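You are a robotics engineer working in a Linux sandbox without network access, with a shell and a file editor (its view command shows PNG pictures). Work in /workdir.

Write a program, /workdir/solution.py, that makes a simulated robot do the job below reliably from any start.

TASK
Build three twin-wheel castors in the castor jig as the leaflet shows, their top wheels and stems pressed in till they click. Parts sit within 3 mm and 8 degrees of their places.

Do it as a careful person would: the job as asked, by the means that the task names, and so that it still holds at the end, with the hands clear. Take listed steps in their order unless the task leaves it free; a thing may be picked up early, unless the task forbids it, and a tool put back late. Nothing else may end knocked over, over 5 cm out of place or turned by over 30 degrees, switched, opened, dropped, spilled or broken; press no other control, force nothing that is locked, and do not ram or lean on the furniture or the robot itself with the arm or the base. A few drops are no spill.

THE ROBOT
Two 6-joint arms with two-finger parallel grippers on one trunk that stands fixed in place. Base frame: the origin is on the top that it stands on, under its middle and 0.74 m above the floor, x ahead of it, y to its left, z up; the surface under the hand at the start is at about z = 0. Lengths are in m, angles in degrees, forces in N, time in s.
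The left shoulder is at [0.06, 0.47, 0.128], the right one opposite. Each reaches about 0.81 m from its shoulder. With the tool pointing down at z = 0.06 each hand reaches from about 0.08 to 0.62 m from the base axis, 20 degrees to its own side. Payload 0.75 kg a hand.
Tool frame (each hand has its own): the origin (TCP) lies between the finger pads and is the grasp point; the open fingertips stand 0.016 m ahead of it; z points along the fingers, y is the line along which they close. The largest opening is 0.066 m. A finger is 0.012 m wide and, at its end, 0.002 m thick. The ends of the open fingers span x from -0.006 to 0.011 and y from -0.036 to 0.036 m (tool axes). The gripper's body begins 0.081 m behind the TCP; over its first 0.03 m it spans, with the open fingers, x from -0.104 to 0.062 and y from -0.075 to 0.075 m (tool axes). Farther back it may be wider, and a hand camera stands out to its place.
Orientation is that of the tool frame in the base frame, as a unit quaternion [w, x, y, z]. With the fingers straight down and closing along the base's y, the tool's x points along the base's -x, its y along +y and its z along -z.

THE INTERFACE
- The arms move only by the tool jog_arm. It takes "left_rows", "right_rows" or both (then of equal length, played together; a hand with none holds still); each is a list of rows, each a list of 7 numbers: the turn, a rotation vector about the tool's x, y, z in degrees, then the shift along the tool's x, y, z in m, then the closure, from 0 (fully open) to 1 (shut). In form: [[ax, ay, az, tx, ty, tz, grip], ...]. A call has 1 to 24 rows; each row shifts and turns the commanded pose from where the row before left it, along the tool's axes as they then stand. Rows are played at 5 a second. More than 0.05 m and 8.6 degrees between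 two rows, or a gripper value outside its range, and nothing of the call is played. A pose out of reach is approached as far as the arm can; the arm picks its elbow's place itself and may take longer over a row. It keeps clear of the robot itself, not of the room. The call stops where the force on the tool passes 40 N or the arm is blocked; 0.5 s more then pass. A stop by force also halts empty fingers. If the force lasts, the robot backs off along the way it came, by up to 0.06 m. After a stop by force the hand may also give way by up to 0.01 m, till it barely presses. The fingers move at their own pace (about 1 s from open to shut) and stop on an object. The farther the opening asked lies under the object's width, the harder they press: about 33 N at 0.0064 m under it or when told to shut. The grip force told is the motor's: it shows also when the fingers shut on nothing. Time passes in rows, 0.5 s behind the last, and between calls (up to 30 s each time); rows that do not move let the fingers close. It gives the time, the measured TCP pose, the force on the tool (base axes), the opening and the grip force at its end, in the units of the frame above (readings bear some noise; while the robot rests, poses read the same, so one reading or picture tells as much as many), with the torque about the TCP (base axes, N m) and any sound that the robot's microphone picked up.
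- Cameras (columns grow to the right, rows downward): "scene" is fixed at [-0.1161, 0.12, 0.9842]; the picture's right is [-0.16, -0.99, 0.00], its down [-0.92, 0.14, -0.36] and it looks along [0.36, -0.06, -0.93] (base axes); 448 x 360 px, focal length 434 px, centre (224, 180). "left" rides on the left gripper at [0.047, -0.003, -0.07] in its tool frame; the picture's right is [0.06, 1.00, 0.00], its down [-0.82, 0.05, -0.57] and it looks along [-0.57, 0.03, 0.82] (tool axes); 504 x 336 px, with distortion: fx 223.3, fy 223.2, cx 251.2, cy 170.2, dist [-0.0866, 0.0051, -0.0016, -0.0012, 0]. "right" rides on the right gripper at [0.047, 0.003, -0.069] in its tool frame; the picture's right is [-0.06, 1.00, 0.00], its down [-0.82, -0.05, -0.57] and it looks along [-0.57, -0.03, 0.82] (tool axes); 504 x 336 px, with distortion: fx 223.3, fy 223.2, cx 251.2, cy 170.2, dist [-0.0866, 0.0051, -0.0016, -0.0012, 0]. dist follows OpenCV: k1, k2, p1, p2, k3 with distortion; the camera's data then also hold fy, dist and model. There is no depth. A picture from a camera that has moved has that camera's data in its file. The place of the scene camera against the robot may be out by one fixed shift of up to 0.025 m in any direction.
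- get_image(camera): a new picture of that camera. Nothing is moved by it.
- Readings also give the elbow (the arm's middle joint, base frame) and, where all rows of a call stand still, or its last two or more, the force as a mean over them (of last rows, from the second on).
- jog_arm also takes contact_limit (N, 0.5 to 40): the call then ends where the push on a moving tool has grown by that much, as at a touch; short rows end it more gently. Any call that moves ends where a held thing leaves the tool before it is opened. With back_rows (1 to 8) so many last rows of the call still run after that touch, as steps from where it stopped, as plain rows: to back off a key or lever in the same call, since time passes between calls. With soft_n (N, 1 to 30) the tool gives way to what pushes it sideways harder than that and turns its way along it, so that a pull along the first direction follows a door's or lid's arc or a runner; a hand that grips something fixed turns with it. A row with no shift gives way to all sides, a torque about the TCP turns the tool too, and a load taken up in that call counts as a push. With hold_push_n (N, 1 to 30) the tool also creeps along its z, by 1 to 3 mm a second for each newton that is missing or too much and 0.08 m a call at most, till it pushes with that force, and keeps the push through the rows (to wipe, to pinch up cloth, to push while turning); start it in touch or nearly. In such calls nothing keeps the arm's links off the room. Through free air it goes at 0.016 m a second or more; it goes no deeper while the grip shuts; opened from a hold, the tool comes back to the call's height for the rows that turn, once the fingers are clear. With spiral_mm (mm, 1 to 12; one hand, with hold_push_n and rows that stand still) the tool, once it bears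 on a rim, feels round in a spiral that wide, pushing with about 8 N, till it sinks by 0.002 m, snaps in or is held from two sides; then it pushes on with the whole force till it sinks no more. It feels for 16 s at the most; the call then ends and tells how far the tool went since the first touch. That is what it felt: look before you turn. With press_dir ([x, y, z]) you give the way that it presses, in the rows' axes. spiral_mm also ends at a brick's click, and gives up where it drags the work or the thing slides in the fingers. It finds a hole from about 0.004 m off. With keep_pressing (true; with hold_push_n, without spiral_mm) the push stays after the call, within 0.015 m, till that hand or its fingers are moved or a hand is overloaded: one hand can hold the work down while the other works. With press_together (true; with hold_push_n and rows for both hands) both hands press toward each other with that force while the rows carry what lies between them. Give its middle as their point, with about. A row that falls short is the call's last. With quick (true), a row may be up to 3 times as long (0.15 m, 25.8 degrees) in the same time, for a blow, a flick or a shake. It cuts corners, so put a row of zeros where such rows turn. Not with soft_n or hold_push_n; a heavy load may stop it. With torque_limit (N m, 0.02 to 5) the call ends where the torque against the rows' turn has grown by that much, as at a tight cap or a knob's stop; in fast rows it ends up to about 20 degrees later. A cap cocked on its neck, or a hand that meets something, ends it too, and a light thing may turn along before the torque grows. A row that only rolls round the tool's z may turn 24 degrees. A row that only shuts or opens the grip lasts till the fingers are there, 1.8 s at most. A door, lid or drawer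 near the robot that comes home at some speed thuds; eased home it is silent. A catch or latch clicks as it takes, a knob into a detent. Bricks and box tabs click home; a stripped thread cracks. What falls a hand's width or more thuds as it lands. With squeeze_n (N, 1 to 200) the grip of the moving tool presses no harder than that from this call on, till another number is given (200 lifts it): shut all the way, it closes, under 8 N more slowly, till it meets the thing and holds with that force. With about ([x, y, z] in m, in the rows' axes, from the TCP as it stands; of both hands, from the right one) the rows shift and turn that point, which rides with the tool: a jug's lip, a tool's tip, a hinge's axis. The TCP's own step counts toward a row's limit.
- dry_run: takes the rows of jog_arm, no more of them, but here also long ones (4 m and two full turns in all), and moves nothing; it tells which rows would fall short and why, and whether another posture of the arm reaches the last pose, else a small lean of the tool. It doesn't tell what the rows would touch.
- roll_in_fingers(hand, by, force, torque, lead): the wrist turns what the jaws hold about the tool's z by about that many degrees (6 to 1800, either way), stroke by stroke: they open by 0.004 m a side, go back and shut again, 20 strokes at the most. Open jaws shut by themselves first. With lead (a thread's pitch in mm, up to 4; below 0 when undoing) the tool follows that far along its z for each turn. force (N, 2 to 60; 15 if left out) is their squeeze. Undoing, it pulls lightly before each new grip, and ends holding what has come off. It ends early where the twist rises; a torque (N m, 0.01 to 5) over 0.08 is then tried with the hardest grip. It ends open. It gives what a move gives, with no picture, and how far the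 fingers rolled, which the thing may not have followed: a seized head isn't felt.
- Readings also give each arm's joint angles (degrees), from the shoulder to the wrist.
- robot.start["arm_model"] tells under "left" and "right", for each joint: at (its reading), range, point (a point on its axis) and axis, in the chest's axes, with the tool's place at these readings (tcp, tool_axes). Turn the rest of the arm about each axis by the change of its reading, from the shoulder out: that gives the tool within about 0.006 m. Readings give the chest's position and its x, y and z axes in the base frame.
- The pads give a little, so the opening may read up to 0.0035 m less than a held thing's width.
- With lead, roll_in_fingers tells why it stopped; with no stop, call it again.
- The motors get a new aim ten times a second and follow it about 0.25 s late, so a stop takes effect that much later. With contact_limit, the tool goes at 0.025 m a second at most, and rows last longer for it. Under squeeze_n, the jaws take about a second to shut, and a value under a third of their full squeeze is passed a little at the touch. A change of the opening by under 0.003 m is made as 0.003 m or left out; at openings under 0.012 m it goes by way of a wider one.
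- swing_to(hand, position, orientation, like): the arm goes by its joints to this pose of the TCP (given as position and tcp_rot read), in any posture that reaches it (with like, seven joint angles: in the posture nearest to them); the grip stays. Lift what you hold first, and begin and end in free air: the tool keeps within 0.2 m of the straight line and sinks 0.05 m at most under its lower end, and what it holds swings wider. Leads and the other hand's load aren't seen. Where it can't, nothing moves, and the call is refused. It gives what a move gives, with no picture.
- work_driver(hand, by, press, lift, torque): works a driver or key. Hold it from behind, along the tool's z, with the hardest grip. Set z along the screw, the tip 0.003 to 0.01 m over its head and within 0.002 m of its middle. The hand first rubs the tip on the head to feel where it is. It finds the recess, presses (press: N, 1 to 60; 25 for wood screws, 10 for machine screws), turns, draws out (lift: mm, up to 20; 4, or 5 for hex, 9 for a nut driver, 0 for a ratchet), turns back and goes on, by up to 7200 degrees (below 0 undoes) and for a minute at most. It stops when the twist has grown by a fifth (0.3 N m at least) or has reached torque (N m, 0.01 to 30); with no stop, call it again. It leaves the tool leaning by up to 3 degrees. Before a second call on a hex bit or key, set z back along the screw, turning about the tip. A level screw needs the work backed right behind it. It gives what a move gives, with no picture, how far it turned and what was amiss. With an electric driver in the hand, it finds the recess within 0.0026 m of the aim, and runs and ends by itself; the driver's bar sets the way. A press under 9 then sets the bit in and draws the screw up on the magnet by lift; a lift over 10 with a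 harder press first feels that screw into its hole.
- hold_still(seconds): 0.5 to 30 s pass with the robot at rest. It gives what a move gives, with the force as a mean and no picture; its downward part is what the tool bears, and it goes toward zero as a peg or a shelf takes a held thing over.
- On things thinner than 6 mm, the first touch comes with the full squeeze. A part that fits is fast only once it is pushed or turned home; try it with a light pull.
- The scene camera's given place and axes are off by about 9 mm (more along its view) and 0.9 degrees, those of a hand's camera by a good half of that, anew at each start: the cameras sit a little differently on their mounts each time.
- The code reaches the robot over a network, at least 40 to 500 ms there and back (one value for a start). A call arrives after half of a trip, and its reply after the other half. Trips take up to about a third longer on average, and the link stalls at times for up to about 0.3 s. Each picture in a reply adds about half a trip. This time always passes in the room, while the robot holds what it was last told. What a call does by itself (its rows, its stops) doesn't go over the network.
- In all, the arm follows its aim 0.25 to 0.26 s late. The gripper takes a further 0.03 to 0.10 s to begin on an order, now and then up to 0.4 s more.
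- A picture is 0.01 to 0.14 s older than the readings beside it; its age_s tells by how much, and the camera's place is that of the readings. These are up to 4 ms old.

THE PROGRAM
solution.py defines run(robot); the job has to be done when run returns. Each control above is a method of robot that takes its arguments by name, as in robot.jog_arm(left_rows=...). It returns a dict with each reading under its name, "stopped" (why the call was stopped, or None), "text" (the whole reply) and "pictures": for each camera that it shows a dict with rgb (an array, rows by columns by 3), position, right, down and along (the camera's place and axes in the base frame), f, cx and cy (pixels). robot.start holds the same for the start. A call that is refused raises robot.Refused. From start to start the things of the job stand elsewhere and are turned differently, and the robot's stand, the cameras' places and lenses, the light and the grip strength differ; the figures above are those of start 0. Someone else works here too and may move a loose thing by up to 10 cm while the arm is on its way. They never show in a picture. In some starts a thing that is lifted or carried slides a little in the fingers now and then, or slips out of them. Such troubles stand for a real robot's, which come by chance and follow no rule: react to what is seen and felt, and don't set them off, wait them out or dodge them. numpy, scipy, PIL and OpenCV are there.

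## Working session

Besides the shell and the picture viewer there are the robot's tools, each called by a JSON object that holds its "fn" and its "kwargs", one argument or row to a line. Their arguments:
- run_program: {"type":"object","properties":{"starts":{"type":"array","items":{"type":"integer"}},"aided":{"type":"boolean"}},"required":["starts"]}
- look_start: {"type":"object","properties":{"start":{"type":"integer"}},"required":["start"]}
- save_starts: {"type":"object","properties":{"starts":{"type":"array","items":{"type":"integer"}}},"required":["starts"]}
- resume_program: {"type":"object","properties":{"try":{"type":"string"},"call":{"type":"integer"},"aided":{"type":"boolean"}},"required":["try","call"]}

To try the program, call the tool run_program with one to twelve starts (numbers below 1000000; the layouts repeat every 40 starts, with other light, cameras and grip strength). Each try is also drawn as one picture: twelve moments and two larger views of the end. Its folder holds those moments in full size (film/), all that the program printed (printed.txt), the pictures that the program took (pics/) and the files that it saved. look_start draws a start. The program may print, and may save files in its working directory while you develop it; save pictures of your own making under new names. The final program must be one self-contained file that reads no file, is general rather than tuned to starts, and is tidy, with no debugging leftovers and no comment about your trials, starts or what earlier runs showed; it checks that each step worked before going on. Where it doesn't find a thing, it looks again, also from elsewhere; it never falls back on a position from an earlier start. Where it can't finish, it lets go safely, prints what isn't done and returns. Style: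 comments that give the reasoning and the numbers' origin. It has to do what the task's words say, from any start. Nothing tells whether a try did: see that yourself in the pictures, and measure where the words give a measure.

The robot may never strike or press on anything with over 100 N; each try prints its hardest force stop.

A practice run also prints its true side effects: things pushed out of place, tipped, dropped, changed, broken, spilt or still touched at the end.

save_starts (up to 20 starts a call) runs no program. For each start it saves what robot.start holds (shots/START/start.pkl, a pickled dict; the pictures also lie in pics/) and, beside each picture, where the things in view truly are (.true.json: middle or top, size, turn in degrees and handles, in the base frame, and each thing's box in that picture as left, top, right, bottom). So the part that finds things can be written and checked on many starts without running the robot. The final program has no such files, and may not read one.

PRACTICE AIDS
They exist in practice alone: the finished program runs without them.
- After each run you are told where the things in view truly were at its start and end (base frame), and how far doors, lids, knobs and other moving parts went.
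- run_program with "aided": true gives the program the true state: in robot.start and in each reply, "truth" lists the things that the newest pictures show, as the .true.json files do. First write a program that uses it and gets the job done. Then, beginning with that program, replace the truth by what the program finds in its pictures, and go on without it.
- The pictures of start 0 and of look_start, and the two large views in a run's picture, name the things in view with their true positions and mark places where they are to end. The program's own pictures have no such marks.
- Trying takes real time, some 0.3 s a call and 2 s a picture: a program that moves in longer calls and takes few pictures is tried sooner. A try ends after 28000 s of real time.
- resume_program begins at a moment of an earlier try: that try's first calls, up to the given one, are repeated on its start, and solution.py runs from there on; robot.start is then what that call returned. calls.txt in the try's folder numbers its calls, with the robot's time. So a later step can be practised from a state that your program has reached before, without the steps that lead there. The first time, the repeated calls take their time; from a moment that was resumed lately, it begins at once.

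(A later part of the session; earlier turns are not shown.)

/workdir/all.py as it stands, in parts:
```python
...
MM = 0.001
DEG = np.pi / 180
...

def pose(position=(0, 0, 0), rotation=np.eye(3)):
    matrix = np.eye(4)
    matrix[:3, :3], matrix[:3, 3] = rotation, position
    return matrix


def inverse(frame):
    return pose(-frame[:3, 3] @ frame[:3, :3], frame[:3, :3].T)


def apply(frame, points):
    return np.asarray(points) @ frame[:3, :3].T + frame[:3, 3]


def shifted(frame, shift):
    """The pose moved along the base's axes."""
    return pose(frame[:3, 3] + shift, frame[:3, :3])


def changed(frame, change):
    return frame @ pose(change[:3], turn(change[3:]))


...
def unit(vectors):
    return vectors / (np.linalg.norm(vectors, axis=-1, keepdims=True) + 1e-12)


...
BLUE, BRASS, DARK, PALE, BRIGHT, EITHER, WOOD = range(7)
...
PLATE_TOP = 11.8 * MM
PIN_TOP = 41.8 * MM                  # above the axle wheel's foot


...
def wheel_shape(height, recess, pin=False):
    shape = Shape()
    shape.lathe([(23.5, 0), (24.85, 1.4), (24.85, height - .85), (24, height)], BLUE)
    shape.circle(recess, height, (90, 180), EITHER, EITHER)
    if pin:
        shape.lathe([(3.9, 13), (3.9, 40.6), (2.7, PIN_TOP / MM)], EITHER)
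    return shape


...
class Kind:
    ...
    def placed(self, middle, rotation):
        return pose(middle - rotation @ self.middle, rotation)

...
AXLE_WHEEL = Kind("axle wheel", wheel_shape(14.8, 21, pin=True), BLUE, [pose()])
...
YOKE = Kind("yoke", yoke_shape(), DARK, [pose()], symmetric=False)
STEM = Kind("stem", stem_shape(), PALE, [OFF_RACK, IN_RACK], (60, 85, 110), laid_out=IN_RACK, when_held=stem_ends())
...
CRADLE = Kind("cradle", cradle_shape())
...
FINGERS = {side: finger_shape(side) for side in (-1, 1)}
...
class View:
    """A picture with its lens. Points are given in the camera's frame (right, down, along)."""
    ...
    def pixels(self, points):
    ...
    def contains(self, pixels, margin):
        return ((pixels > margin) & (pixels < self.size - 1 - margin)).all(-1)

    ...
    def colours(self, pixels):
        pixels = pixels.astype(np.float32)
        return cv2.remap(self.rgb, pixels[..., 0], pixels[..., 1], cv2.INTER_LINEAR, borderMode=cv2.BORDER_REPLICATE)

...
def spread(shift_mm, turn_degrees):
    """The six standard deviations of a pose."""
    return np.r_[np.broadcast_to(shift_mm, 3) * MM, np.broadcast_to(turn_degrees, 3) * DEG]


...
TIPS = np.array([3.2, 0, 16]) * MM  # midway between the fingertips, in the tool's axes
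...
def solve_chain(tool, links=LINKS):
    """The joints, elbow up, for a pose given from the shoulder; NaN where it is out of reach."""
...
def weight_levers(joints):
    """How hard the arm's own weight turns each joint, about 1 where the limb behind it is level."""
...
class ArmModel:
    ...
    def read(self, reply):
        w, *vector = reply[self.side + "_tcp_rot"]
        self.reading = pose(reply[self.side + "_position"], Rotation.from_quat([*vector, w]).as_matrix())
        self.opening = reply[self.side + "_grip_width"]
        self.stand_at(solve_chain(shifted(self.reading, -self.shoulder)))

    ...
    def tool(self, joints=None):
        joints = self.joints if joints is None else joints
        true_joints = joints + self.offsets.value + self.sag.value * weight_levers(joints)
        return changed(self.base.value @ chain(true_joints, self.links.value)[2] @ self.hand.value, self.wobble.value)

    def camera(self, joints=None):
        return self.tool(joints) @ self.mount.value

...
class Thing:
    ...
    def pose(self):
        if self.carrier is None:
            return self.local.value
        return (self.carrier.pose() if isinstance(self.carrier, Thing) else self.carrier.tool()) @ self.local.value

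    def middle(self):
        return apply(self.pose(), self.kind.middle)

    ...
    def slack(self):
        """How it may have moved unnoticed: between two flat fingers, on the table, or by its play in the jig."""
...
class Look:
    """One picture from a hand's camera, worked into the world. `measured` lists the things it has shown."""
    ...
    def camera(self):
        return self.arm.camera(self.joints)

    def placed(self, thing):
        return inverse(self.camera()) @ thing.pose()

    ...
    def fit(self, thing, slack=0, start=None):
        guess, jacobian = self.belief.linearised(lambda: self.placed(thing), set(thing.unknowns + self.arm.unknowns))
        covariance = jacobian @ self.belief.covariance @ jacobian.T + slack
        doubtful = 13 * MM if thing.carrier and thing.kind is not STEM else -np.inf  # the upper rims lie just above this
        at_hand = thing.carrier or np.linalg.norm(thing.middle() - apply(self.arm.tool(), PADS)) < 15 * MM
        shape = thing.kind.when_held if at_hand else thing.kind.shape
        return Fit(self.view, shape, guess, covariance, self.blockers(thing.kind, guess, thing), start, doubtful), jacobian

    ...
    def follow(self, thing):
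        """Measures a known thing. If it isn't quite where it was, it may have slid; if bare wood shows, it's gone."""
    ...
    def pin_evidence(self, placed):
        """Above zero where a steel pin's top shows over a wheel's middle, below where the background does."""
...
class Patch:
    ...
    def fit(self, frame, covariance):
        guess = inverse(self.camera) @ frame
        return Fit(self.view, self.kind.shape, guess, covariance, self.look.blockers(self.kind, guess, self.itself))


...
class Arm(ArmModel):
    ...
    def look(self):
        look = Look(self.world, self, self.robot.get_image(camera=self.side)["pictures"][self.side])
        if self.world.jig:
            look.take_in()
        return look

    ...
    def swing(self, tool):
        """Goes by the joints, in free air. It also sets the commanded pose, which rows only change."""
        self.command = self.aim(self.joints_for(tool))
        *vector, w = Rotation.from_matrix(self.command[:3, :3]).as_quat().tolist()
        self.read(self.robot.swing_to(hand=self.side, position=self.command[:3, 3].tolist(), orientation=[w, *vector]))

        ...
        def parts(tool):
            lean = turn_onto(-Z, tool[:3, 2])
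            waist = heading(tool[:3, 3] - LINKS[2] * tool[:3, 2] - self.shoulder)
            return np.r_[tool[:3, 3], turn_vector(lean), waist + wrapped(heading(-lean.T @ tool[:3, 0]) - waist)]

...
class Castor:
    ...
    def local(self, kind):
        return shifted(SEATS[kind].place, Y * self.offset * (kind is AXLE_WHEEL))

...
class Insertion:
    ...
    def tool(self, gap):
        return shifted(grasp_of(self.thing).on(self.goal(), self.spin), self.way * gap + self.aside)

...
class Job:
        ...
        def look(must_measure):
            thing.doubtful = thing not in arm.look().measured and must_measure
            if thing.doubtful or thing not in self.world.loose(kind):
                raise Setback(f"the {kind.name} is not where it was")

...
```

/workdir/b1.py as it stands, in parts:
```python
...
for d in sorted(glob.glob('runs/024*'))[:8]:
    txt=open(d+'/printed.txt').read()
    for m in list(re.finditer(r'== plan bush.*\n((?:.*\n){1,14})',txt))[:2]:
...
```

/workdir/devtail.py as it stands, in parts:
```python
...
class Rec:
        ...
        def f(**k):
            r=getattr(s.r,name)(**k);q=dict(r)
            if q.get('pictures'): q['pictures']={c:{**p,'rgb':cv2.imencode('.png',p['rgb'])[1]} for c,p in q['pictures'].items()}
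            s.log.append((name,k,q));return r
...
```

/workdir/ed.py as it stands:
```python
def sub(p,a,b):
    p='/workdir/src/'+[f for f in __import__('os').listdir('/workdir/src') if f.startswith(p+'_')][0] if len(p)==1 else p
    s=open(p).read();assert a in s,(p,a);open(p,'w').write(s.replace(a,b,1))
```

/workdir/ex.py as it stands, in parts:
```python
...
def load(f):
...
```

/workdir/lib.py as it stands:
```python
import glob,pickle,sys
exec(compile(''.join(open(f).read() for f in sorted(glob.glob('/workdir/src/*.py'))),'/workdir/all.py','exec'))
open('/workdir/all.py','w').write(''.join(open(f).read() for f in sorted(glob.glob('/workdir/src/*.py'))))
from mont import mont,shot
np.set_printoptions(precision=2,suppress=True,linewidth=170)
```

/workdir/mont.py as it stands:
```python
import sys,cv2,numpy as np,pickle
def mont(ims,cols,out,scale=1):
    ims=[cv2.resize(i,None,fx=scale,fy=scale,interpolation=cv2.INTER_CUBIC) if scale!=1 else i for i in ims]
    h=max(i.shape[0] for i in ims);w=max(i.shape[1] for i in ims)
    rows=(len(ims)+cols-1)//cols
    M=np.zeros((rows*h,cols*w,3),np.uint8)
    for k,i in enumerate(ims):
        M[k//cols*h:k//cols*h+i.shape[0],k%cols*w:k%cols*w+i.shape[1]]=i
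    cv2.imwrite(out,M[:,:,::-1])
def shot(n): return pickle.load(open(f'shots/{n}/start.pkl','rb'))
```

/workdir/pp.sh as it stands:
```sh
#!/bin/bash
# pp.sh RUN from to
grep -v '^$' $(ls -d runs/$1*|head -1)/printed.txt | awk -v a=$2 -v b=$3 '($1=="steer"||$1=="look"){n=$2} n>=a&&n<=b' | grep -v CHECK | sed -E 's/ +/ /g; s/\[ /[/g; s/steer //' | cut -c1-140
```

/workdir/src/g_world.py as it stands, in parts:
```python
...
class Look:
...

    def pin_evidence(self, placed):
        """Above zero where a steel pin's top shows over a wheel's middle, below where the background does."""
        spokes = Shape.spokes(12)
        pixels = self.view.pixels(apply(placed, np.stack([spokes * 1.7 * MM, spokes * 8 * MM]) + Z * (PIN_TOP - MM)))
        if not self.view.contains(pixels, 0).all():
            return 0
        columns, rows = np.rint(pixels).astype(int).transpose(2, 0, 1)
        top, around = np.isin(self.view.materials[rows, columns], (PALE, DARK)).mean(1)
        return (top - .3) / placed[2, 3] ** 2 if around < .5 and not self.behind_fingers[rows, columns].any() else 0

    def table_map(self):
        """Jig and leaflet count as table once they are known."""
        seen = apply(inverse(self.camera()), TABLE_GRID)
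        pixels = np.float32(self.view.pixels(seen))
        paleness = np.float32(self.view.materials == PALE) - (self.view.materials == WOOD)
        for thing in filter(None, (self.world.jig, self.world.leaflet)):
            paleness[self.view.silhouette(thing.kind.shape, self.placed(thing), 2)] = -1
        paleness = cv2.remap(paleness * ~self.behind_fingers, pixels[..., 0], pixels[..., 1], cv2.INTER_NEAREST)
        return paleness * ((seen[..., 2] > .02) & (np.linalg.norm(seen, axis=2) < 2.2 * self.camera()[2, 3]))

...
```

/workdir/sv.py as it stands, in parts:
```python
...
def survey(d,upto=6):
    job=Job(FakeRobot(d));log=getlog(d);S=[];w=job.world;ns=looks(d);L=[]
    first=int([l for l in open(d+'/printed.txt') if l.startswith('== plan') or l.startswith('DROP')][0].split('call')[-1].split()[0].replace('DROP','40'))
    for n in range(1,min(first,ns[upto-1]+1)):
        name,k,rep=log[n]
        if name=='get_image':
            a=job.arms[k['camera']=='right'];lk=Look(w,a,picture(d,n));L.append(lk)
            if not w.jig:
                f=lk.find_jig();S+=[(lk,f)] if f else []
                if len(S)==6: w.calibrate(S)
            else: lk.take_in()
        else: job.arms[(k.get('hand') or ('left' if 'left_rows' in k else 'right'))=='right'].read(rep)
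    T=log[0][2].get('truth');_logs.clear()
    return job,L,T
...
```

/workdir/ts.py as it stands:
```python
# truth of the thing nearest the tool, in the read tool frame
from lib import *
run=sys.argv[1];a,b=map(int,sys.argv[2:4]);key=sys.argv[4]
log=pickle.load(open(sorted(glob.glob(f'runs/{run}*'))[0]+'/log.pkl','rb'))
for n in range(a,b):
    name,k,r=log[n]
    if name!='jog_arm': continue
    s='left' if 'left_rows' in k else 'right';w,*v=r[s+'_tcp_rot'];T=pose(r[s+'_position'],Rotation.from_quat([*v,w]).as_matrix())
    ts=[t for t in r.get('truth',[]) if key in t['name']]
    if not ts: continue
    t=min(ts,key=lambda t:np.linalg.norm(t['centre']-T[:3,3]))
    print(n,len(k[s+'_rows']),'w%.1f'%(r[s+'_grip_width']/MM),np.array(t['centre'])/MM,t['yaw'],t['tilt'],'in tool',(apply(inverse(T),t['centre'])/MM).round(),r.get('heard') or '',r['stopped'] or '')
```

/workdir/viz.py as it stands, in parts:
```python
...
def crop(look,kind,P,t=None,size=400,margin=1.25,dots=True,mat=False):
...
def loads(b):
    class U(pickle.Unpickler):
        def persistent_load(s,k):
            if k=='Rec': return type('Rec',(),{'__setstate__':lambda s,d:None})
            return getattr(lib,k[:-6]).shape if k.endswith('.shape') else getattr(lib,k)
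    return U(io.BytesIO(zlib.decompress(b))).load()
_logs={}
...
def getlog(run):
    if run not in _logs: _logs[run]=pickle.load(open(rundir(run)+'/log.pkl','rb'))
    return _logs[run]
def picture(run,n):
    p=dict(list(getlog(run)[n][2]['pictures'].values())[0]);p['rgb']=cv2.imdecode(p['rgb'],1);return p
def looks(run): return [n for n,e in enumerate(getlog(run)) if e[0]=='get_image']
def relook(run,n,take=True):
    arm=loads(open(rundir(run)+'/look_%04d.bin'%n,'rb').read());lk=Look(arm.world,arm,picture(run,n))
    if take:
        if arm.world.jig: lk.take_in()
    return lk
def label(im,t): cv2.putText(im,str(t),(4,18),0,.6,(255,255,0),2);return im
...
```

```bash
cd /workdir && python - <<'E'
from ed import sub
sub('j','''        if went_in and kind is STEM:  # and has not just pushed the yoke aside
            went_in = castor.parts[YOKE] in arm.look().measured
''','')
E
./pp.sh 027_start34 330 345;./pp.sh 027_start33 91 97; ./pp.sh 027_start36 102 108; ./pp.sh 027_start37 85 89; ./pp.sh 027_start39 154 157; cat > hv.py <<'E'
# why a hover look did not measure: hv.py kind RUN:n ...
from viz import *
ims=[]
for a in sys.argv[1:]:
    kn,run,n=a.split(':');lk=relook(run,int(n),False);tips=apply(lk.arm.tool(),TIPS)
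    t=min([t for t in lk.world.things if t.kind.name.startswith(kn)],key=lambda t:np.linalg.norm((t.middle()-tips)[:2]))
    P0=lk.placed(t);sd=np.sqrt(np.diag(lk.belief.covariance)[t.local.rows])/spread(1,1)
    for o in lk.world.things:
        if o is t: break
        if o.kind is not CRADLE: lk.follow(o)
    P=lk.placed(t);f=lk.fit(t)[0];g=lk.fit(t,t.slack())[0];print(a,(t.middle()/MM).round(),sd[:3].round(1),'len %.0f sup %.2f sur %.0f | sup %.2f sur %.0f'%(f.length,f.support,f.surprise,g.support,g.surprise),(g.change/spread(1,1)).round(1))
    ims+=[label(crop(lk,t.kind,P,t,240,2.2),a[-8:])]
mont(ims,5,'/workdir/v/a.png')
E
```

```text
 look 332 right ji ax 
Setback: the top wheel is not where it was.
 look 335 left ji le to* yo* to* 
 look 337 left ji le to* yo* to* ax st st st 
 look 339 left ji to* yo* yo* to* st yo* 
 look 342 left ji 
 look 344 left ji le to* 
 look 93 left le bu yo bu yo 
 95 [0.2 0.6 0. 0.2 -0.3 -0.4] 1234 push 0 [0.7, 0.1, 4.8] z 4.0 x 370.2 
 look 96 left bu yo bu 
Setback: the bush is not where it was.
 look 103 left ji le ax* bu bu 
 105 [1. -0.5 1. -0.3 0. 0.3] 34 push 0 [0.6, 1.1, 0.4] z 20.7 x 251.3 
 106 [-0. -0.7 -0.6 -0.4 0.2 0.6] 1234 push 0 [1.9, -1.0, 4.2] z 3.5 x 250.4 
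 look 107 left ji ax* bu 
Setback: the bush is not where it was.
 look 86 left le yo 
Setback: the bush is not where it was.
 look 88 left ji le ax* ax* yo yo yo bu 
 look 156 left ji le ax* ax* to yo ax* to bu* st st st 
Setback: the bush is not where it was.
```

```bash
cd /workdir && python hv.py top:027_start34:332 bu:027_start33:93 bu:027_start33:96 bu:027_start36:103 bu:027_start36:107 bu:027_start37:86 bu:027_start39:156 ax:027_start31:45 ax:027_start38:81; for a in "33 92 98" "36 102 109" "37 84 89" "39 154 158"; do set -- $a; python ts.py 027_start$1 $2 $3 bush; done
```

```text
top:027_start34:332 [ 455. -317.    7.] [1.  0.8 0.1] len 248 sup 0.92 sur 1 | sup 0.90 sur 0 [ 0.4  0.   0.  -0.   0.  -0.1]
bu:027_start33:93 [370. 267.   8.] [1.4 1.  0.1] len 87 sup 0.90 sur 0 | sup 0.90 sur 0 [-0.   0.1 -0.   0.  -0.1  0. ]
bu:027_start33:96 [370. 267.   8.] [1.4 1.  0.1] len 132 sup 0.00 sur 0 | sup 0.02 sur 1 [-2.5 -2.6  0.   0.   0.   0. ]
bu:027_start36:103 [250. 272.   8.] [1.1 0.8 0.2] len 86 sup 1.00 sur 2 | sup 0.93 sur 0 [-0.2 -0.4  0.  -0.  -0.1  0.1]
bu:027_start36:107 [250. 272.   8.] [1.1 0.8 0.2] len 133 sup 0.00 sur 0 | sup 0.10 sur 4 [-5.6  0.7  0.  -0.  -0.   0.1]
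bu:027_start37:86 [324. 247.   8.] [1.3 1.  0.1] len 96 sup 0.00 sur 0 | sup 0.00 sur 1 [-2.4  1.6  0.  -0.  -0.   0. ]
bu:027_start39:156 [313.  53.   8.] [0.8 0.7 0.3] len 94 sup 0.54 sur 1 | sup 0.63 sur 0 [-0.1 -0.5  0.1  0.  -0.   0. ]
ax:027_start31:45 [ 174. -234.   21.] [1.2 0.9 0.1] len 246 sup 1.00 sur 2 | sup 1.00 sur 1 [-0.1  0.7 -0.7  0.  -0.   0. ]
92 16 w25.8 [368. 272.   8.] 164.0 0 in tool [ 5.  5. 63.]  
94 7 w25.8 [421. 265.   8.] 154.0 0 in tool [-48.  20.  28.]  
95 2 w25.8 [421. 265.   8.] 154.0 0 in tool [-47.  18.  13.]  
97 12 w65.8 [421. 265.   8.] 154.0 0 in tool [-26.   5.  59.]  
104 7 w25.8 [178. 250.   8.] -156.0 0 in tool [ 34. -82.  21.]  
105 2 w25.8 [178. 250.   8.] -156.0 0 in tool [ 35. -80.  22.]  
106 2 w25.8 [178. 250.   8.] -156.0 0 in tool [ 34. -78.   5.]  
108 14 w65.8 [178. 250.   8.] -156.0 0 in tool [-21.   9.  58.]  
85 13 w25.5 [375. -87.   8.] -34.0 0 in tool [-273. -202.   53.]  
87 12 w65.5 [265. 251.   8.] -91.0 0 in tool [ 73.  -8. 293.]  
154 19 w25.1 [ 306. -185.   35.] -68.0 0 in tool [-43. 324. 263.]  
155 20 w25.5 [ 305. -100.   35.] -144.0 0 in tool [-140.   -4.   62.]  
157 18 w65.6 [312.  50.   8.] -74.0 0 in tool [-18.   5.  58.]  Traceback (most recent call last):
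  File "/workdir/hv.py", line 5, in <module>
    kn,run,n=a.split(':');lk=relook(run,int(n),False);tips=apply(lk.arm.tool(),TIPS)
                             ~~~~~~^^^^^^^^^^^^^^^^^^
  File "/workdir/viz.py", line 44, in relook
    arm=loads(open(rundir(run)+'/look_%04d.bin'%n,'rb').read());lk=Look(arm.world,arm,picture(run,n))
              ~~~~^^^^^^^^^^^^^^^^^^^^^^^^^^^^^^^^^^^^^
FileNotFoundError: [Errno 2] No such file or directory: '/workdir/runs/027_start38/look_0081.bin'
```

View /workdir/v/a.png

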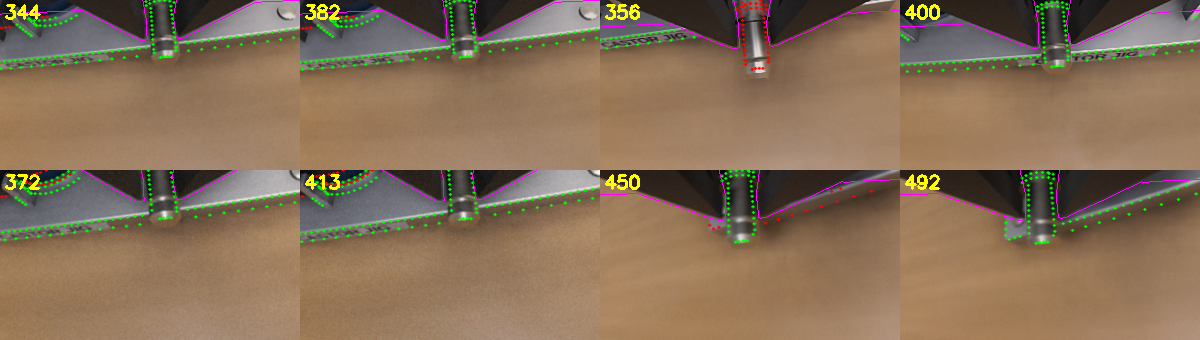

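```bash
cd /workdir && python hv.py top:027_start34:332 bu:027_start39:156 ax:027_start31:45 ax:027_start38:80 ax:027_start28:44 2>&1 | tail -1
```

```text
FileNotFoundError: [Errno 2] No such file or directory: '/workdir/runs/027_start28/look_0044.bin'
```

View /workdir/v/a.png

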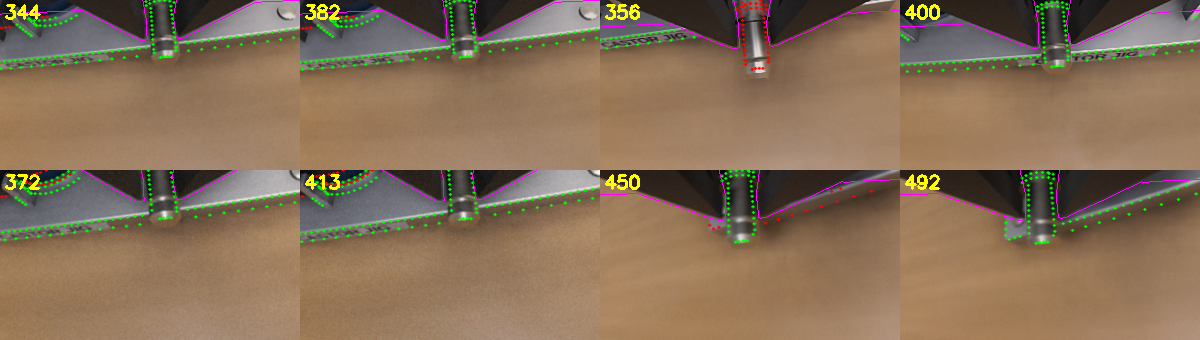

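```bash
cd /workdir && cat > w1.py <<'E'
from viz import *
from viz import _logs
from multiprocessing import Pool
def one(d):
    log=getlog(d);out=[];T0=log[0][2]['truth']
    for n in looks(d)[6:75]:
        arm=loads(open(d+'/look_%04d.bin'%n,'rb').read());w=arm.world
        if not w.jig: continue
        ws=[t for t in w.things if t.loose and t.kind.colour==BLUE]
        if not ws: continue
        lk=None
        for t in ws:
            c=apply(inverse(arm.camera()),t.middle())
            if c[2]<.02 or abs(c[0]/c[2])>1.2 or abs(c[1]/c[2])>.8: continue
            lk=lk or Look(w,arm,picture(d,n));f=lk.fit(t)[0]
            if f.support>.55 and f.length>15:
                T=[x for e in [log[0]]+log[max(1,n-6):n+6] for x in e[2].get('truth',[]) if 'wheel' in x['name']]
                x=min(T,key=lambda x:np.linalg.norm((x['centre']-t.middle())[:2]))
                if np.linalg.norm((x['centre']-t.middle())[:2])<.02: out.append((d,n,'axle' in x['name'],f.placed,log[n][2]['pictures'][arm.side],np.packbits(lk.behind_fingers),[(k,p) for k,(s,p) in zip((-1,1),lk.fingers)]))
    _logs.clear();return out
if __name__=='__main__':
    D=sum(Pool(2).map(one,sorted(glob.glob('runs/02[4-7]*')),1),[]);pickle.dump(D,open('w1.pkl','wb'));print(len(D))
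E
time python w1.py; cat > w2.py <<'E'
from viz import *
D=pickle.load(open('w1.pkl','rb'))
def mk(e):
    lk=Look.__new__(Look);p=dict(e[4]);p['rgb']=cv2.imdecode(p['rgb'],1);lk.view=View(p);lk.behind_fingers=np.unpackbits(e[5]).reshape(336,504)>0;lk.fingers=[(FINGERS[k],p) for k,p in e[6]];return lk
if __name__=='__main__':
    ims=[];cnt={}
    R=[(e,mk(e).pin_evidence(e[3])*e[3][2,3]**2) for e in D]
    for e,v in R: cnt[e[2],np.sign(v)]=cnt.get((e[2],np.sign(v)),0)+1
    print(cnt);rng=np.random.default_rng(0)
    for lab,sg,k in((False,1,20),(True,-1,10),(True,1,10),(False,-1,10)):
        S=[r for r in R if r[0][2]==lab and np.sign(r[1])==sg]
        for i in rng.permutation(len(S))[:k]:
            e,v=S[i];ims.append(label(crop(mk(e),AXLE_WHEEL,e[3],None,120,1,False),'%s %.1f'%('TA'[lab],v)))
    mont(ims,10,'v/a.png')
E
python w2.py
```

```text
1381
{(False, np.float64(1.0)): 56, (True, np.float64(0.0)): 159, (False, np.float64(-1.0)): 532, (True, np.float64(1.0)): 247, (False, np.float64(0.0)): 381, (True, np.float64(-1.0)): 6}
real	0m30.681s
user	0m56.098s
sys	0m2.097s
```

View /workdir/v/a.png

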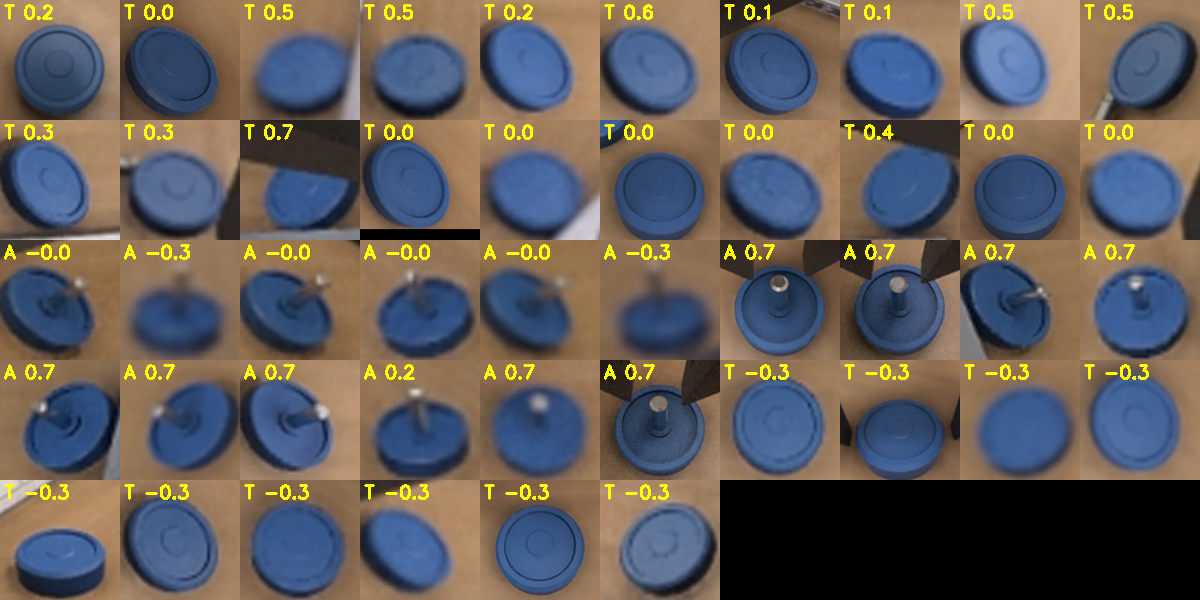

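```bash
cd /workdir && cat > w3.py <<'E'
from w2 import *
def feat(lk,placed):
    eye=inverse(placed)[:3,3];aside=unit(np.cross(Z,eye))
    pts=np.linspace(18,41,12)[:,None,None]*Z+np.array([-6.5,-2,0,2,6.5])[:,None]*aside
    px=lk.view.pixels(apply(placed,pts*MM))
    if not lk.view.contains(px,0).all(): return None
    c,r=np.rint(px).astype(int).transpose(2,0,1)
    if lk.behind_fingers[r,c].any(): return None
    col=lk.view.colours(px);out=[]
    chrom=np.log((col[...,0]+10)/(col[...,2]+10));lum=np.log(col[...,1]+10)
    for f in (np.log(col+10),chrom[...,None],np.stack([2*chrom,lum],-1)):
        d=np.linalg.norm(f[:,1:4,None]-f[:,None,[0,4]],axis=-1).min(2).max(1)
        out+=[np.median(d),d.mean(),np.percentile(d,70)]
    return out
R=[(e,feat(mk(e),e[3])) for e in D];R=[r for r in R if r[1]]
F=np.array([r[1] for r in R]);y=np.array([r[0][2] for r in R]);z=np.array([r[0][3][2,3] for r in R]);print(len(R))
for m in (z<.2,(z>.2)&(z<.4),z>.4):
  print(m.sum())
  for i in range(F.shape[1]): print(' ',i,np.percentile(F[~y&m,i],[50,95,99,100]).round(3).tolist(),np.percentile(F[y&m,i],[0,1,5,50]).round(3).tolist())
pickle.dump((F,y,z),open('w3.pkl','wb'))
i=6;o=np.argsort(F[:,i]);ims=[label(crop(mk(R[j][0]),AXLE_WHEEL,R[j][0][3],None,120,1,False),'%s %.2f'%('TA'[int(y[j])],F[j,i])) for j in list(o[~y[o]][-10:])+list(o[y[o]][:10])]
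mont(ims,10,'v/a.png')
E
python w3.py
```

```text
968
407
  0 [0.062, 0.126, 0.186, 0.219] [0.128, 0.168, 0.213, 0.54]
  1 [0.106, 0.229, 0.306, 0.504] [0.479, 0.505, 0.55, 0.713]
  2 [0.104, 0.204, 0.276, 0.881] [0.487, 0.522, 0.599, 0.879]
  3 [0.023, 0.055, 0.066, 0.122] [0.051, 0.082, 0.114, 0.329]
  4 [0.063, 0.115, 0.174, 0.353] [0.209, 0.238, 0.28, 0.434]
  5 [0.04, 0.085, 0.187, 0.491] [0.271, 0.325, 0.377, 0.607]
  6 [0.068, 0.131, 0.154, 0.295] [0.135, 0.236, 0.315, 0.722]
  7 [0.147, 0.268, 0.383, 0.742] [0.587, 0.609, 0.678, 0.97]
  8 [0.108, 0.218, 0.397, 1.092] [0.56, 0.789, 0.872, 1.334]
438
  0 [0.041, 0.101, 0.153, 0.381] [0.208, 0.308, 0.347, 0.514]
  1 [0.057, 0.119, 0.312, 0.468] [0.333, 0.365, 0.437, 0.654]
  2 [0.059, 0.136, 0.339, 0.638] [0.412, 0.413, 0.475, 0.785]
  3 [0.017, 0.042, 0.089, 0.23] [0.113, 0.124, 0.187, 0.338]
  4 [0.029, 0.067, 0.099, 0.259] [0.167, 0.172, 0.234, 0.368]
  5 [0.027, 0.064, 0.119, 0.326] [0.142, 0.157, 0.325, 0.514]
  6 [0.043, 0.107, 0.229, 0.556] [0.33, 0.352, 0.442, 0.739]
  7 [0.072, 0.158, 0.28, 0.573] [0.494, 0.508, 0.593, 0.836]
  8 [0.066, 0.157, 0.323, 0.705] [0.533, 0.56, 0.734, 1.117]
123
  0 [0.036, 0.1, 0.17, 0.178] [0.185, 0.192, 0.22, 0.376]
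  1 [0.047, 0.163, 0.242, 0.329] [0.199, 0.209, 0.236, 0.445]
  2 [0.05, 0.195, 0.327, 0.537] [0.225, 0.243, 0.286, 0.552]
  3 [0.016, 0.036, 0.066, 0.087] [0.057, 0.064, 0.08, 0.247]
  4 [0.026, 0.06, 0.09, 0.109] [0.068, 0.068, 0.075, 0.261]
  5 [0.03, 0.076, 0.105, 0.143] [0.083, 0.088, 0.105, 0.335]
  6 [0.046, 0.102, 0.155, 0.215] [0.213, 0.22, 0.24, 0.564]
  7 [0.066, 0.15, 0.269, 0.283] [0.212, 0.218, 0.246, 0.59]
  8 [0.071, 0.181, 0.348, 0.373] [0.243, 0.246, 0.321, 0.735]
```

View /workdir/v/a.png

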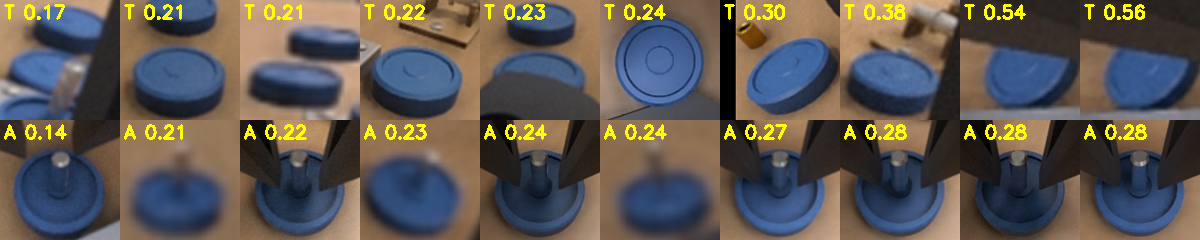

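```bash
cd /workdir && python - <<'E'
from ed import sub
s=open('src/g_world.py').read()
a=s.index('    def pin_evidence');b=s.index('    def table_map')
s=s[:a]+'''    def pin_evidence(self, placed):
        """Above zero where a pin shows over a wheel's middle: a streak whose colour differs from that on both its sides.

        A pin's differs by 0.5 or more (as a logarithm), a bare wheel's by about 0.1.
        """
        aside = unit(np.cross(Z, inverse(placed)[:3, 3]))
        points = np.linspace(18, 41, 12)[:, None, None] * Z + np.array([-6.5, -2, 0, 2, 6.5])[:, None] * aside
        pixels = self.view.pixels(apply(placed, points * MM))
        if not self.view.contains(pixels, 0).all() or self.behind_fingers[tuple(np.rint(pixels).astype(int).T[::-1])].any():
            return 0
        colours = np.log(self.view.colours(pixels) + 10)
        contrast = np.linalg.norm(colours[:, 1:4, None] - colours[:, None, ::4], axis=-1).min(2).max(1).mean()
        return np.clip(contrast - .3, -.2, .2) / placed[2, 3] ** 2

'''+s[b:]
open('src/g_world.py','w').write(s)
sub('c','PIN_TOP = 41.8 * MM                  # above the axle wheel\'s foot\n','')
sub('c','(2.7, PIN_TOP / MM)','(2.7, 41.8)')
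E
grep -n PIN_TOP src/*.py; python ts.py 027_start31 680 705 stem; ./pp.sh 027_start31 683 706; python ts.py 027_start31 789 812 stem; ./pp.sh 027_start31 789 812
```

```text
680 24 w65.9 [ 324. -276.    8.] 142.0 97 in tool [10. -3. 71.]  
681 20 w65.9 [ 324. -276.    8.] 142.0 97 in tool [-8. -1. 71.]  
683 23 w27.9 [ 324. -276.    8.] 142.0 97 in tool [12.  5. 67.]  
685 6 w27.9 [ 324. -276.    8.] 142.0 97 in tool [14.  7. 66.]  
687 8 w27.9 [ 324. -276.    8.] 142.0 97 in tool [10.  5. 29.]  
688 2 w27.9 [ 324. -276.    8.] 142.0 97 in tool [ 9.  4. 29.]  
689 2 w27.9 [ 324. -276.    8.] 142.0 97 in tool [ 8.  5. 28.]  
690 2 w27.9 [ 324. -276.    8.] 142.0 97 in tool [ 9.  4. 14.]  
691 2 w27.9 [ 324. -276.    8.] 142.0 97 in tool [ 3.  4. 11.]  
693 3 w14.3 [ 324. -276.    8.] 144.0 97 in tool [ 3.  4. 10.]  
695 7 w14.3 [ 327. -274.   36.] 145.0 98 in tool [ 4.  4. 10.]  
696 24 w14.3 [ 241. -161.   41.] -99.0 88 in tool [-1. -5. 10.]  
697 3 w14.3 [ 241. -161.   40.] -99.0 88 in tool [ 0. -5. 11.]  
699 2 w14.3 [ 249. -164.   38.] -98.0 88 in tool [ 0. -4. 11.]  
700 2 w14.3 [ 248. -161.   36.] -98.0 88 in tool [-0. -5. 11.]  
701 2 w14.3 [ 247. -163.   35.] -97.0 89 in tool [ 1. -5. 11.]  
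702 2 w14.3 [ 247. -163.   35.] -97.0 89 in tool [ 1. -5. 11.]  
703 2 w14.3 [ 246. -163.   35.] -97.0 89 in tool [-0. -5. 10.]  
704 2 w14.3 [ 252. -163.   36.] -98.0 89 in tool [-0. -5. 11.]  
 look 684 right ji le yo* st 
Setback: the stem has to be taken another way.
== plan stem [330.78 -273.39] right right 4 0.3s call 685
 look 686 right ji le yo* st 
 688 [1.8 1.6 4. 0.4 -0.6 0.2] 134 push 0 [-3.6, -2.0, 1.3] z 22.6 x 333.9 
 689 [1.1 0.9 2.7 0. -0.2 0.2] 134 push 0 [-5.1, -2.9, 0.6] z 21.3 x 333.2 
 690 [2.9 2.2 4.5 0.3 -0.6 0.2] 1234 push 0 [0.6, 0.2, 4.3] z 7.4 x 335.0 
 691 [-1.3 -0.8 0.9 -0.6 0.7 0.2] 134 push 0 [0.2, 0.1, 3.0] z 3.8 x 330.8 
 look 692 right ji le st 
 look 694 right ji le st* held [0.2 -0. -0.1 0.1 -0.5 -0.3] 14.3
 look 698 right ji yo* st* held [0. -0. -0. -0. -0. 0.2] 14.3
 699 [2.9 -0.2 4.1 1. -0.6 -0.2] 01345 push 0 [-3.9, -4.9, 0.0] z 38.9 x 275.4 
 700 [2.7 2.6 2.4 2. -0.6 -0.2] 234 push 0 [0.1, 0.6, 3.6] z 37.2 x 275.1 
 701 [0.8 0.3 1.2 1.4 -0.1 -0.3] 134 push 0 [-0.9, 1.0, 2.5] z 36.0 x 273.2 
 702 [0.7 0.1 0.9 1.3 -0. -0.3] 134 push 0 [-0.7, 1.8, 2.3] z 35.8 x 273.1 
 703 [0.6 -0.1 0.7 1.3 -0. -0.3] 134 push 0 [-0.7, 0.5, 2.1] z 35.6 x 273.0 
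 704 [0.4 1.2 2.1 -1.1 -0.2 0.5] 1234 push 0 [-5.8, -8.7, -0.6] z 36.9 x 278.9 
miss15
789 24 w27.9 [  92. -115.    8.] 63.0 97 in tool [-72.  62.  69.]  
790 16 w27.9 [  92. -115.    8.] 63.0 97 in tool [ 1.  1. 68.]  
792 8 w27.9 [  92. -115.    8.] 63.0 97 in tool [-4. -3. 32.]  
793 2 w27.9 [  92. -115.    8.] 63.0 97 in tool [-3. -3. 31.]  
794 2 w27.9 [  92. -115.    8.] 63.0 97 in tool [-2. -5. 30.]  
795 2 w27.9 [  92. -115.    8.] 63.0 97 in tool [-2. -4. 30.]  
796 2 w27.9 [  92. -115.    8.] 63.0 97 in tool [-2. -4. 30.]  
797 2 w27.9 [  92. -115.    8.] 63.0 97 in tool [-1. -3. 30.]  
798 2 w27.9 [  92. -115.    8.] 63.0 97 in tool [-4. -1. 16.]  
799 2 w27.9 [  92. -115.    8.] 63.0 97 in tool [-3. -5. 13.]  
801 3 w14.3 [  91. -115.    8.] 63.0 97 in tool [-2. -5. 12.]  
803 7 w14.3 [  93. -112.   36.] 63.0 97 in tool [-2. -5. 12.]  
804 24 w14.3 [ 219. -181.   40.] -72.0 93 in tool [ 4.  7. 12.]  
805 9 w14.3 [ 244. -158.   39.] -97.0 91 in tool [ 6.  5. 12.]  
807 2 w14.3 [ 249. -163.   37.] -98.0 91 in tool [ 6.  4. 12.]  
808 2 w14.3 [ 248. -162.   36.] -98.0 91 in tool [ 7.  5. 11.]  
809 2 w14.3 [ 247. -162.   35.] -97.0 90 in tool [ 7.  5. 12.]  
810 2 w14.3 [ 247. -162.   35.] -98.0 91 in tool [ 7.  5. 12.]  
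811 2 w14.3 [ 247. -162.   35.] -98.0 91 in tool [ 7.  5. 11.]  
 look 791 right st 
 793 [2.7 0.4 2.5 0.1 -0.5 0. ] 134 push 0 [-1.0, -4.8, 1.3] z 21.7 x 101.1 
 794 [1.3 -1.5 1.9 -0.6 -0.1 -0. ] 34 push 0 [-2.2, -6.8, 0.1] z 21.1 x 99.7 
 795 [1.6 -0.5 1.9 -0.2 -0.1 -0.1] 34 push 0 [-0.5, -5.9, 1.7] z 21.0 x 100.0 
 796 [1.7 -0.3 2. -0.2 -0.1 -0.1] 34 push 0 [-1.1, -5.5, 1.6] z 21.1 x 100.1 
 797 [0.7 0.4 2.1 -0.1 0.1 -0.3] 34 push 0 [-0.5, -3.3, 0.6] z 21.3 x 99.1 
 798 [2.3 2.9 3.8 0.7 -0.7 -0.4] 01234 push 0 [0.9, 1.6, 4.0] z 6.6 x 100.8 
 799 [-0. -0.4 1.1 -0.3 -0.4 -0.3] 134 push 0 [2.1, -1.3, 2.7] z 3.9 x 98.4 
 look 800 right st 
 look 802 right st* held [-0.4 -0. -0.3 0. -0. -0.1] 14.3
 look 806 right ji le to* yo* st* st* held [-0. -0. -0. 0. -0.1 -0.1] 14.3
 807 [2.1 -0.6 4. -0. -1.1 -0.2] 0134 push 0 [-2.8, -1.1, 2.2] z 39.0 x 275.5 
 808 [1.5 -0.2 1.9 0.1 -0.8 -0.4] 134 push 0 [-1.0, -2.5, 2.8] z 36.9 x 274.9 
 809 [0.5 -0.2 1.3 0. -0.5 -0.6] 134 push 0 [-3.8, -3.6, 1.2] z 36.3 x 273.9 
 810 [0.4 0.3 1.3 -0.1 -0.7 -0.3] 0134 push 0 [-0.1, -1.6, 2.2] z 36.2 x 273.8 
 811 [0.4 0.3 1.2 -0.1 -0.7 -0.3] 134 push 0 [0.2, -1.5, 1.2] z 36.1 x 273.8 
 812 [0.4 1.1 1.4 0.1 -1. -0.3] 134 push 0 [2.0, -0.4, 3.2] z 36.3 x 273.8 
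```

```bash
cd /workdir && cat > fr.py <<'E'
from lib import *
def data(d):
    log=pickle.load(open(d+'/log.pkl','rb'));C={};J={};A={};out={'left':[],'right':[]}
    import re
    push={int(m[0]):int(m[1]) for m in re.findall(r'steer (\d+) .* push (\d+)',open(d+'/printed.txt').read())}
    for n,(name,k,r) in enumerate(log):
        if name not in('jog_arm','swing_to'): continue
        s=k.get('hand') or ('left' if 'left_rows' in k else 'right');sh=np.array([.06,.47 if s=='left' else -.47,.128])
        w,*v=r[s+'_tcp_rot'];T=pose(r[s+'_position'],Rotation.from_quat([*v,w]).as_matrix());j=solve_chain(shifted(T,-sh))
        if name=='swing_to': w,*v=k['orientation'];C[s]=pose(k['position'],Rotation.from_quat([*v,w]).as_matrix())
        else:
            for row in k[s+'_rows']: C[s]=changed(C[s],np.r_[row[3:6],np.array(row[:3])*DEG])
        a=solve_chain(shifted(C[s],-sh))
        if r['stopped']: C[s]=T
        elif push.get(n)==0: out[s].append(np.r_[n,J[s],j,a,A[s]])
        J[s]=j;A[s]=a
    return {s:np.array(v) for s,v in out.items()}
if __name__=='__main__':
    D={(d[5:].replace('_start',':'),s):v for d in sorted(glob.glob('runs/02[47]*')) for s,v in data(d).items()};pickle.dump(D,open('fr.pkl','wb'))
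E
python fr.py; cat > fr2.py <<'E'
from lib import *
D=pickle.load(open('fr.pkl','rb'));S=[]
def lead(j,d):
    load=weight_levers(j)[1]
    return d*np.array([.3,.22+.44*load,.48,.12,.15,.3])-np.array([0,.15+.92*load,.55,0,0,0])
for key,v in D.items():
    b,j,a=v[:,1:7],v[:,7:13],v[:,13:19];d=np.sign(j-b);res=(a-j)/DEG-np.array([lead(*x) for x in zip(j,d)]);row=[]
    for i in range(3):
        m=abs(j-b)[:,i]>.06*DEG;p,q=[np.median(res[m&(d[:,i]==s),i]) for s in(1,-1)];r=res[m,i]-np.where(d[m,i]>0,p,q)
        row+=[(p+q)/2,(p-q)/2,np.median(abs(r))*1.48]
    S.append(row)
    if key[1]=='right' and key[0][:3]=='027': print(key[0],len(v),np.array(row).round(2))
print(np.nanmean(S,0),np.nanstd(S,0))
E
python fr2.py 2>/dev/null
```

```text
(no output)
```

```bash
cd /workdir && python fr2.py 2>&1 | tail -5; grep -m3 steer runs/027_start2/printed.txt
```

```text
Traceback (most recent call last):
  File "/workdir/fr2.py", line 7, in <module>
    b,j,a=v[:,1:7],v[:,7:13],v[:,13:19];d=np.sign(j-b);res=(a-j)/DEG-np.array([lead(*x) for x in zip(j,d)]);row=[]
          ~^^^^^^^
IndexError: too many indices for array: array is 1-dimensional, but 2 were indexed
    steer 44 [ 0.7 -1.   0.7  0.   0.2  0.1] 134 push 0 [-1.0, 0.7, 2.8] z 20.7 x 304.1 
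    steer 46 [-1.   0.  -0.6  0.3  0.7 -0. ] 34 push 0 [-2.3, 0.9, 2.2] z 19.5 x 302.5 
    steer 47 [-0.9  0.3 -1.   0.5  0.6 -0. ] 34 push 0 [-3.0, 2.2, 0.9] z 19.2 x 302.6 
```

```bash
cd /workdir && sed -i 's/^for key,v in D.items():/for key,v in D.items():\n    if len(v)<30: continue/' fr2.py; python fr2.py 2>/dev/null
```

```text
027:2 99 [-0.13 -0.05  0.17  0.09 -0.06  0.12  0.08 -0.11  0.28]
027:28 120 [-0.2  -0.19  0.18  0.06 -0.01  0.21  0.13 -0.16  0.32]
027:30 104 [-0.11 -0.15  0.21  0.03 -0.    0.2   0.14 -0.24  0.28]
027:31 289 [-0.08 -0.12  0.2   0.19  0.05  0.33  0.28 -0.34  0.34]
027:32 62 [-0.21 -0.18  0.14  0.02  0.    0.15  0.04 -0.46  0.24]
027:33 124 [-0.17 -0.12  0.16  0.04 -0.02  0.12  0.1  -0.28  0.27]
027:34 68 [ 0.13 -0.33  0.11  0.14 -0.06  0.19  0.16 -0.27  0.23]
027:35 143 [-0.01 -0.15  0.28  0.2  -0.04  0.3   0.38 -0.32  0.37]
027:36 62 [-0.07 -0.05  0.19  0.1  -0.07  0.22 -0.08 -0.46  0.34]
027:37 114 [-0.04 -0.16  0.1   0.09 -0.03  0.15  0.18 -0.27  0.32]
027:38 122 [-0.09 -0.2   0.18  0.03 -0.01  0.14 -0.04 -0.27  0.36]
027:39 146 [-0.06 -0.09  0.21  0.03 -0.    0.23  0.13 -0.25  0.34]
[-0.01 -0.17  0.16  0.15 -0.07  0.21  0.13 -0.28  0.35] [0.11 0.09 0.06 0.2  0.16 0.09 0.1  0.1  0.08]
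```

```bash
cd /workdir && cat > fr3.py <<'E'
from lib import *
D=pickle.load(open('fr.pkl','rb'))
def lead(j,d):
    load=weight_levers(j)[1]
    return d*np.array([.3,.22+.44*load,.48,.12,.15,.3])-np.array([0,.15+.92*load,.55,0,0,0])
for i in range(6):
    R=[];S=[]
    for key,v in D.items():
        if len(v)<30: continue
        b,j,a,a0=v[:,1:7],v[:,7:13],v[:,13:19],v[:,19:25];d=np.sign(j-b);res=((a-j)/DEG-np.array([lead(*x) for x in zip(j,d)]))[:,i];d=d[:,i]
        m=(abs(j-b)[:,i]>.04*DEG)&((a-a0)[:,i]*d>.04*DEG)&(abs(res)<1.2)
        R.append((res[m],d[m],j[m],abs(j-b)[m,i]/DEG));p,q=[np.median(res[m&(d==s)]) for s in(1,-1)];S.append([p,q])
    def ev(g1,g2,g3):
        E=[]
        for res,d,j,_ in R:
            t={1:0,-1:0};c=0;f=0;last=j[0] if len(j) else 0
            for r,s,jj in zip(res,d,j):
                f*=np.exp(-2*np.linalg.norm(jj-last));last=jj
                e=r-t[s]-c-f;E.append(e);e=np.clip(e,-.5,.5);t[s]+=g1*e;c+=g2*e;f+=g3*e
        return round(np.mean(np.abs(E)),3)
    r,d,_,st=[np.concatenate(x) for x in zip(*R)]
    print(i,len(r),np.nanmean(S,0),np.nanstd(S,0),[float(ev(*g)) for g in((0,0,0),(0,0,.3),(.1,0,0),(.2,0,0),(.15,0,.15),(.1,.05,.1))],'by step',[(round(float(np.mean((r*d)[(st>a)&(st<b)])),2),round(float(np.std(r[(st>a)&(st<b)])),2)) for a,b in((0,.15),(.15,.3),(.3,.6),(.6,9))])
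E
python fr3.py 2>/dev/null
```

```text
0 614 [ 0.02 -0.  ] [0.11 0.1 ] [0.149, 0.148, 0.147, 0.15, 0.15, 0.15] by step [(0.17, 0.31), (0.09, 0.2), (0.07, 0.2), (-0.02, 0.18)]
1 2410 [ 0.11 -0.  ] [0.09 0.08] [0.182, 0.147, 0.141, 0.139, 0.136, 0.137] by step [(0.23, 0.28), (0.18, 0.24), (0.13, 0.19), (0.04, 0.17)]
2 918 [ 0.06 -0.03] [0.13 0.19] [0.245, 0.227, 0.231, 0.234, 0.23, 0.231] by step [(0.53, 0.39), (0.48, 0.36), (0.41, 0.31), (0.03, 0.27)]
3 2242 [-0.04  0.07] [0.05 0.05] [0.148, 0.147, 0.142, 0.143, 0.142, 0.142] by step [(-0.02, 0.18), (-0.03, 0.17), (-0.07, 0.2), (-0.03, 0.23)]
4 3429 [-0.09  0.06] [0.09 0.07] [0.208, 0.203, 0.201, 0.203, 0.199, 0.199] by step [(0.05, 0.27), (0.03, 0.25), (-0.06, 0.23), (-0.1, 0.28)]
5 261 [ 0.01 -0.07] [0.14 0.18] [0.208, 0.203, 0.2, 0.204, 0.205, 0.203] by step [(nan, nan), (0.08, 0.0), (0.27, 0.33), (0.09, 0.25)]
```

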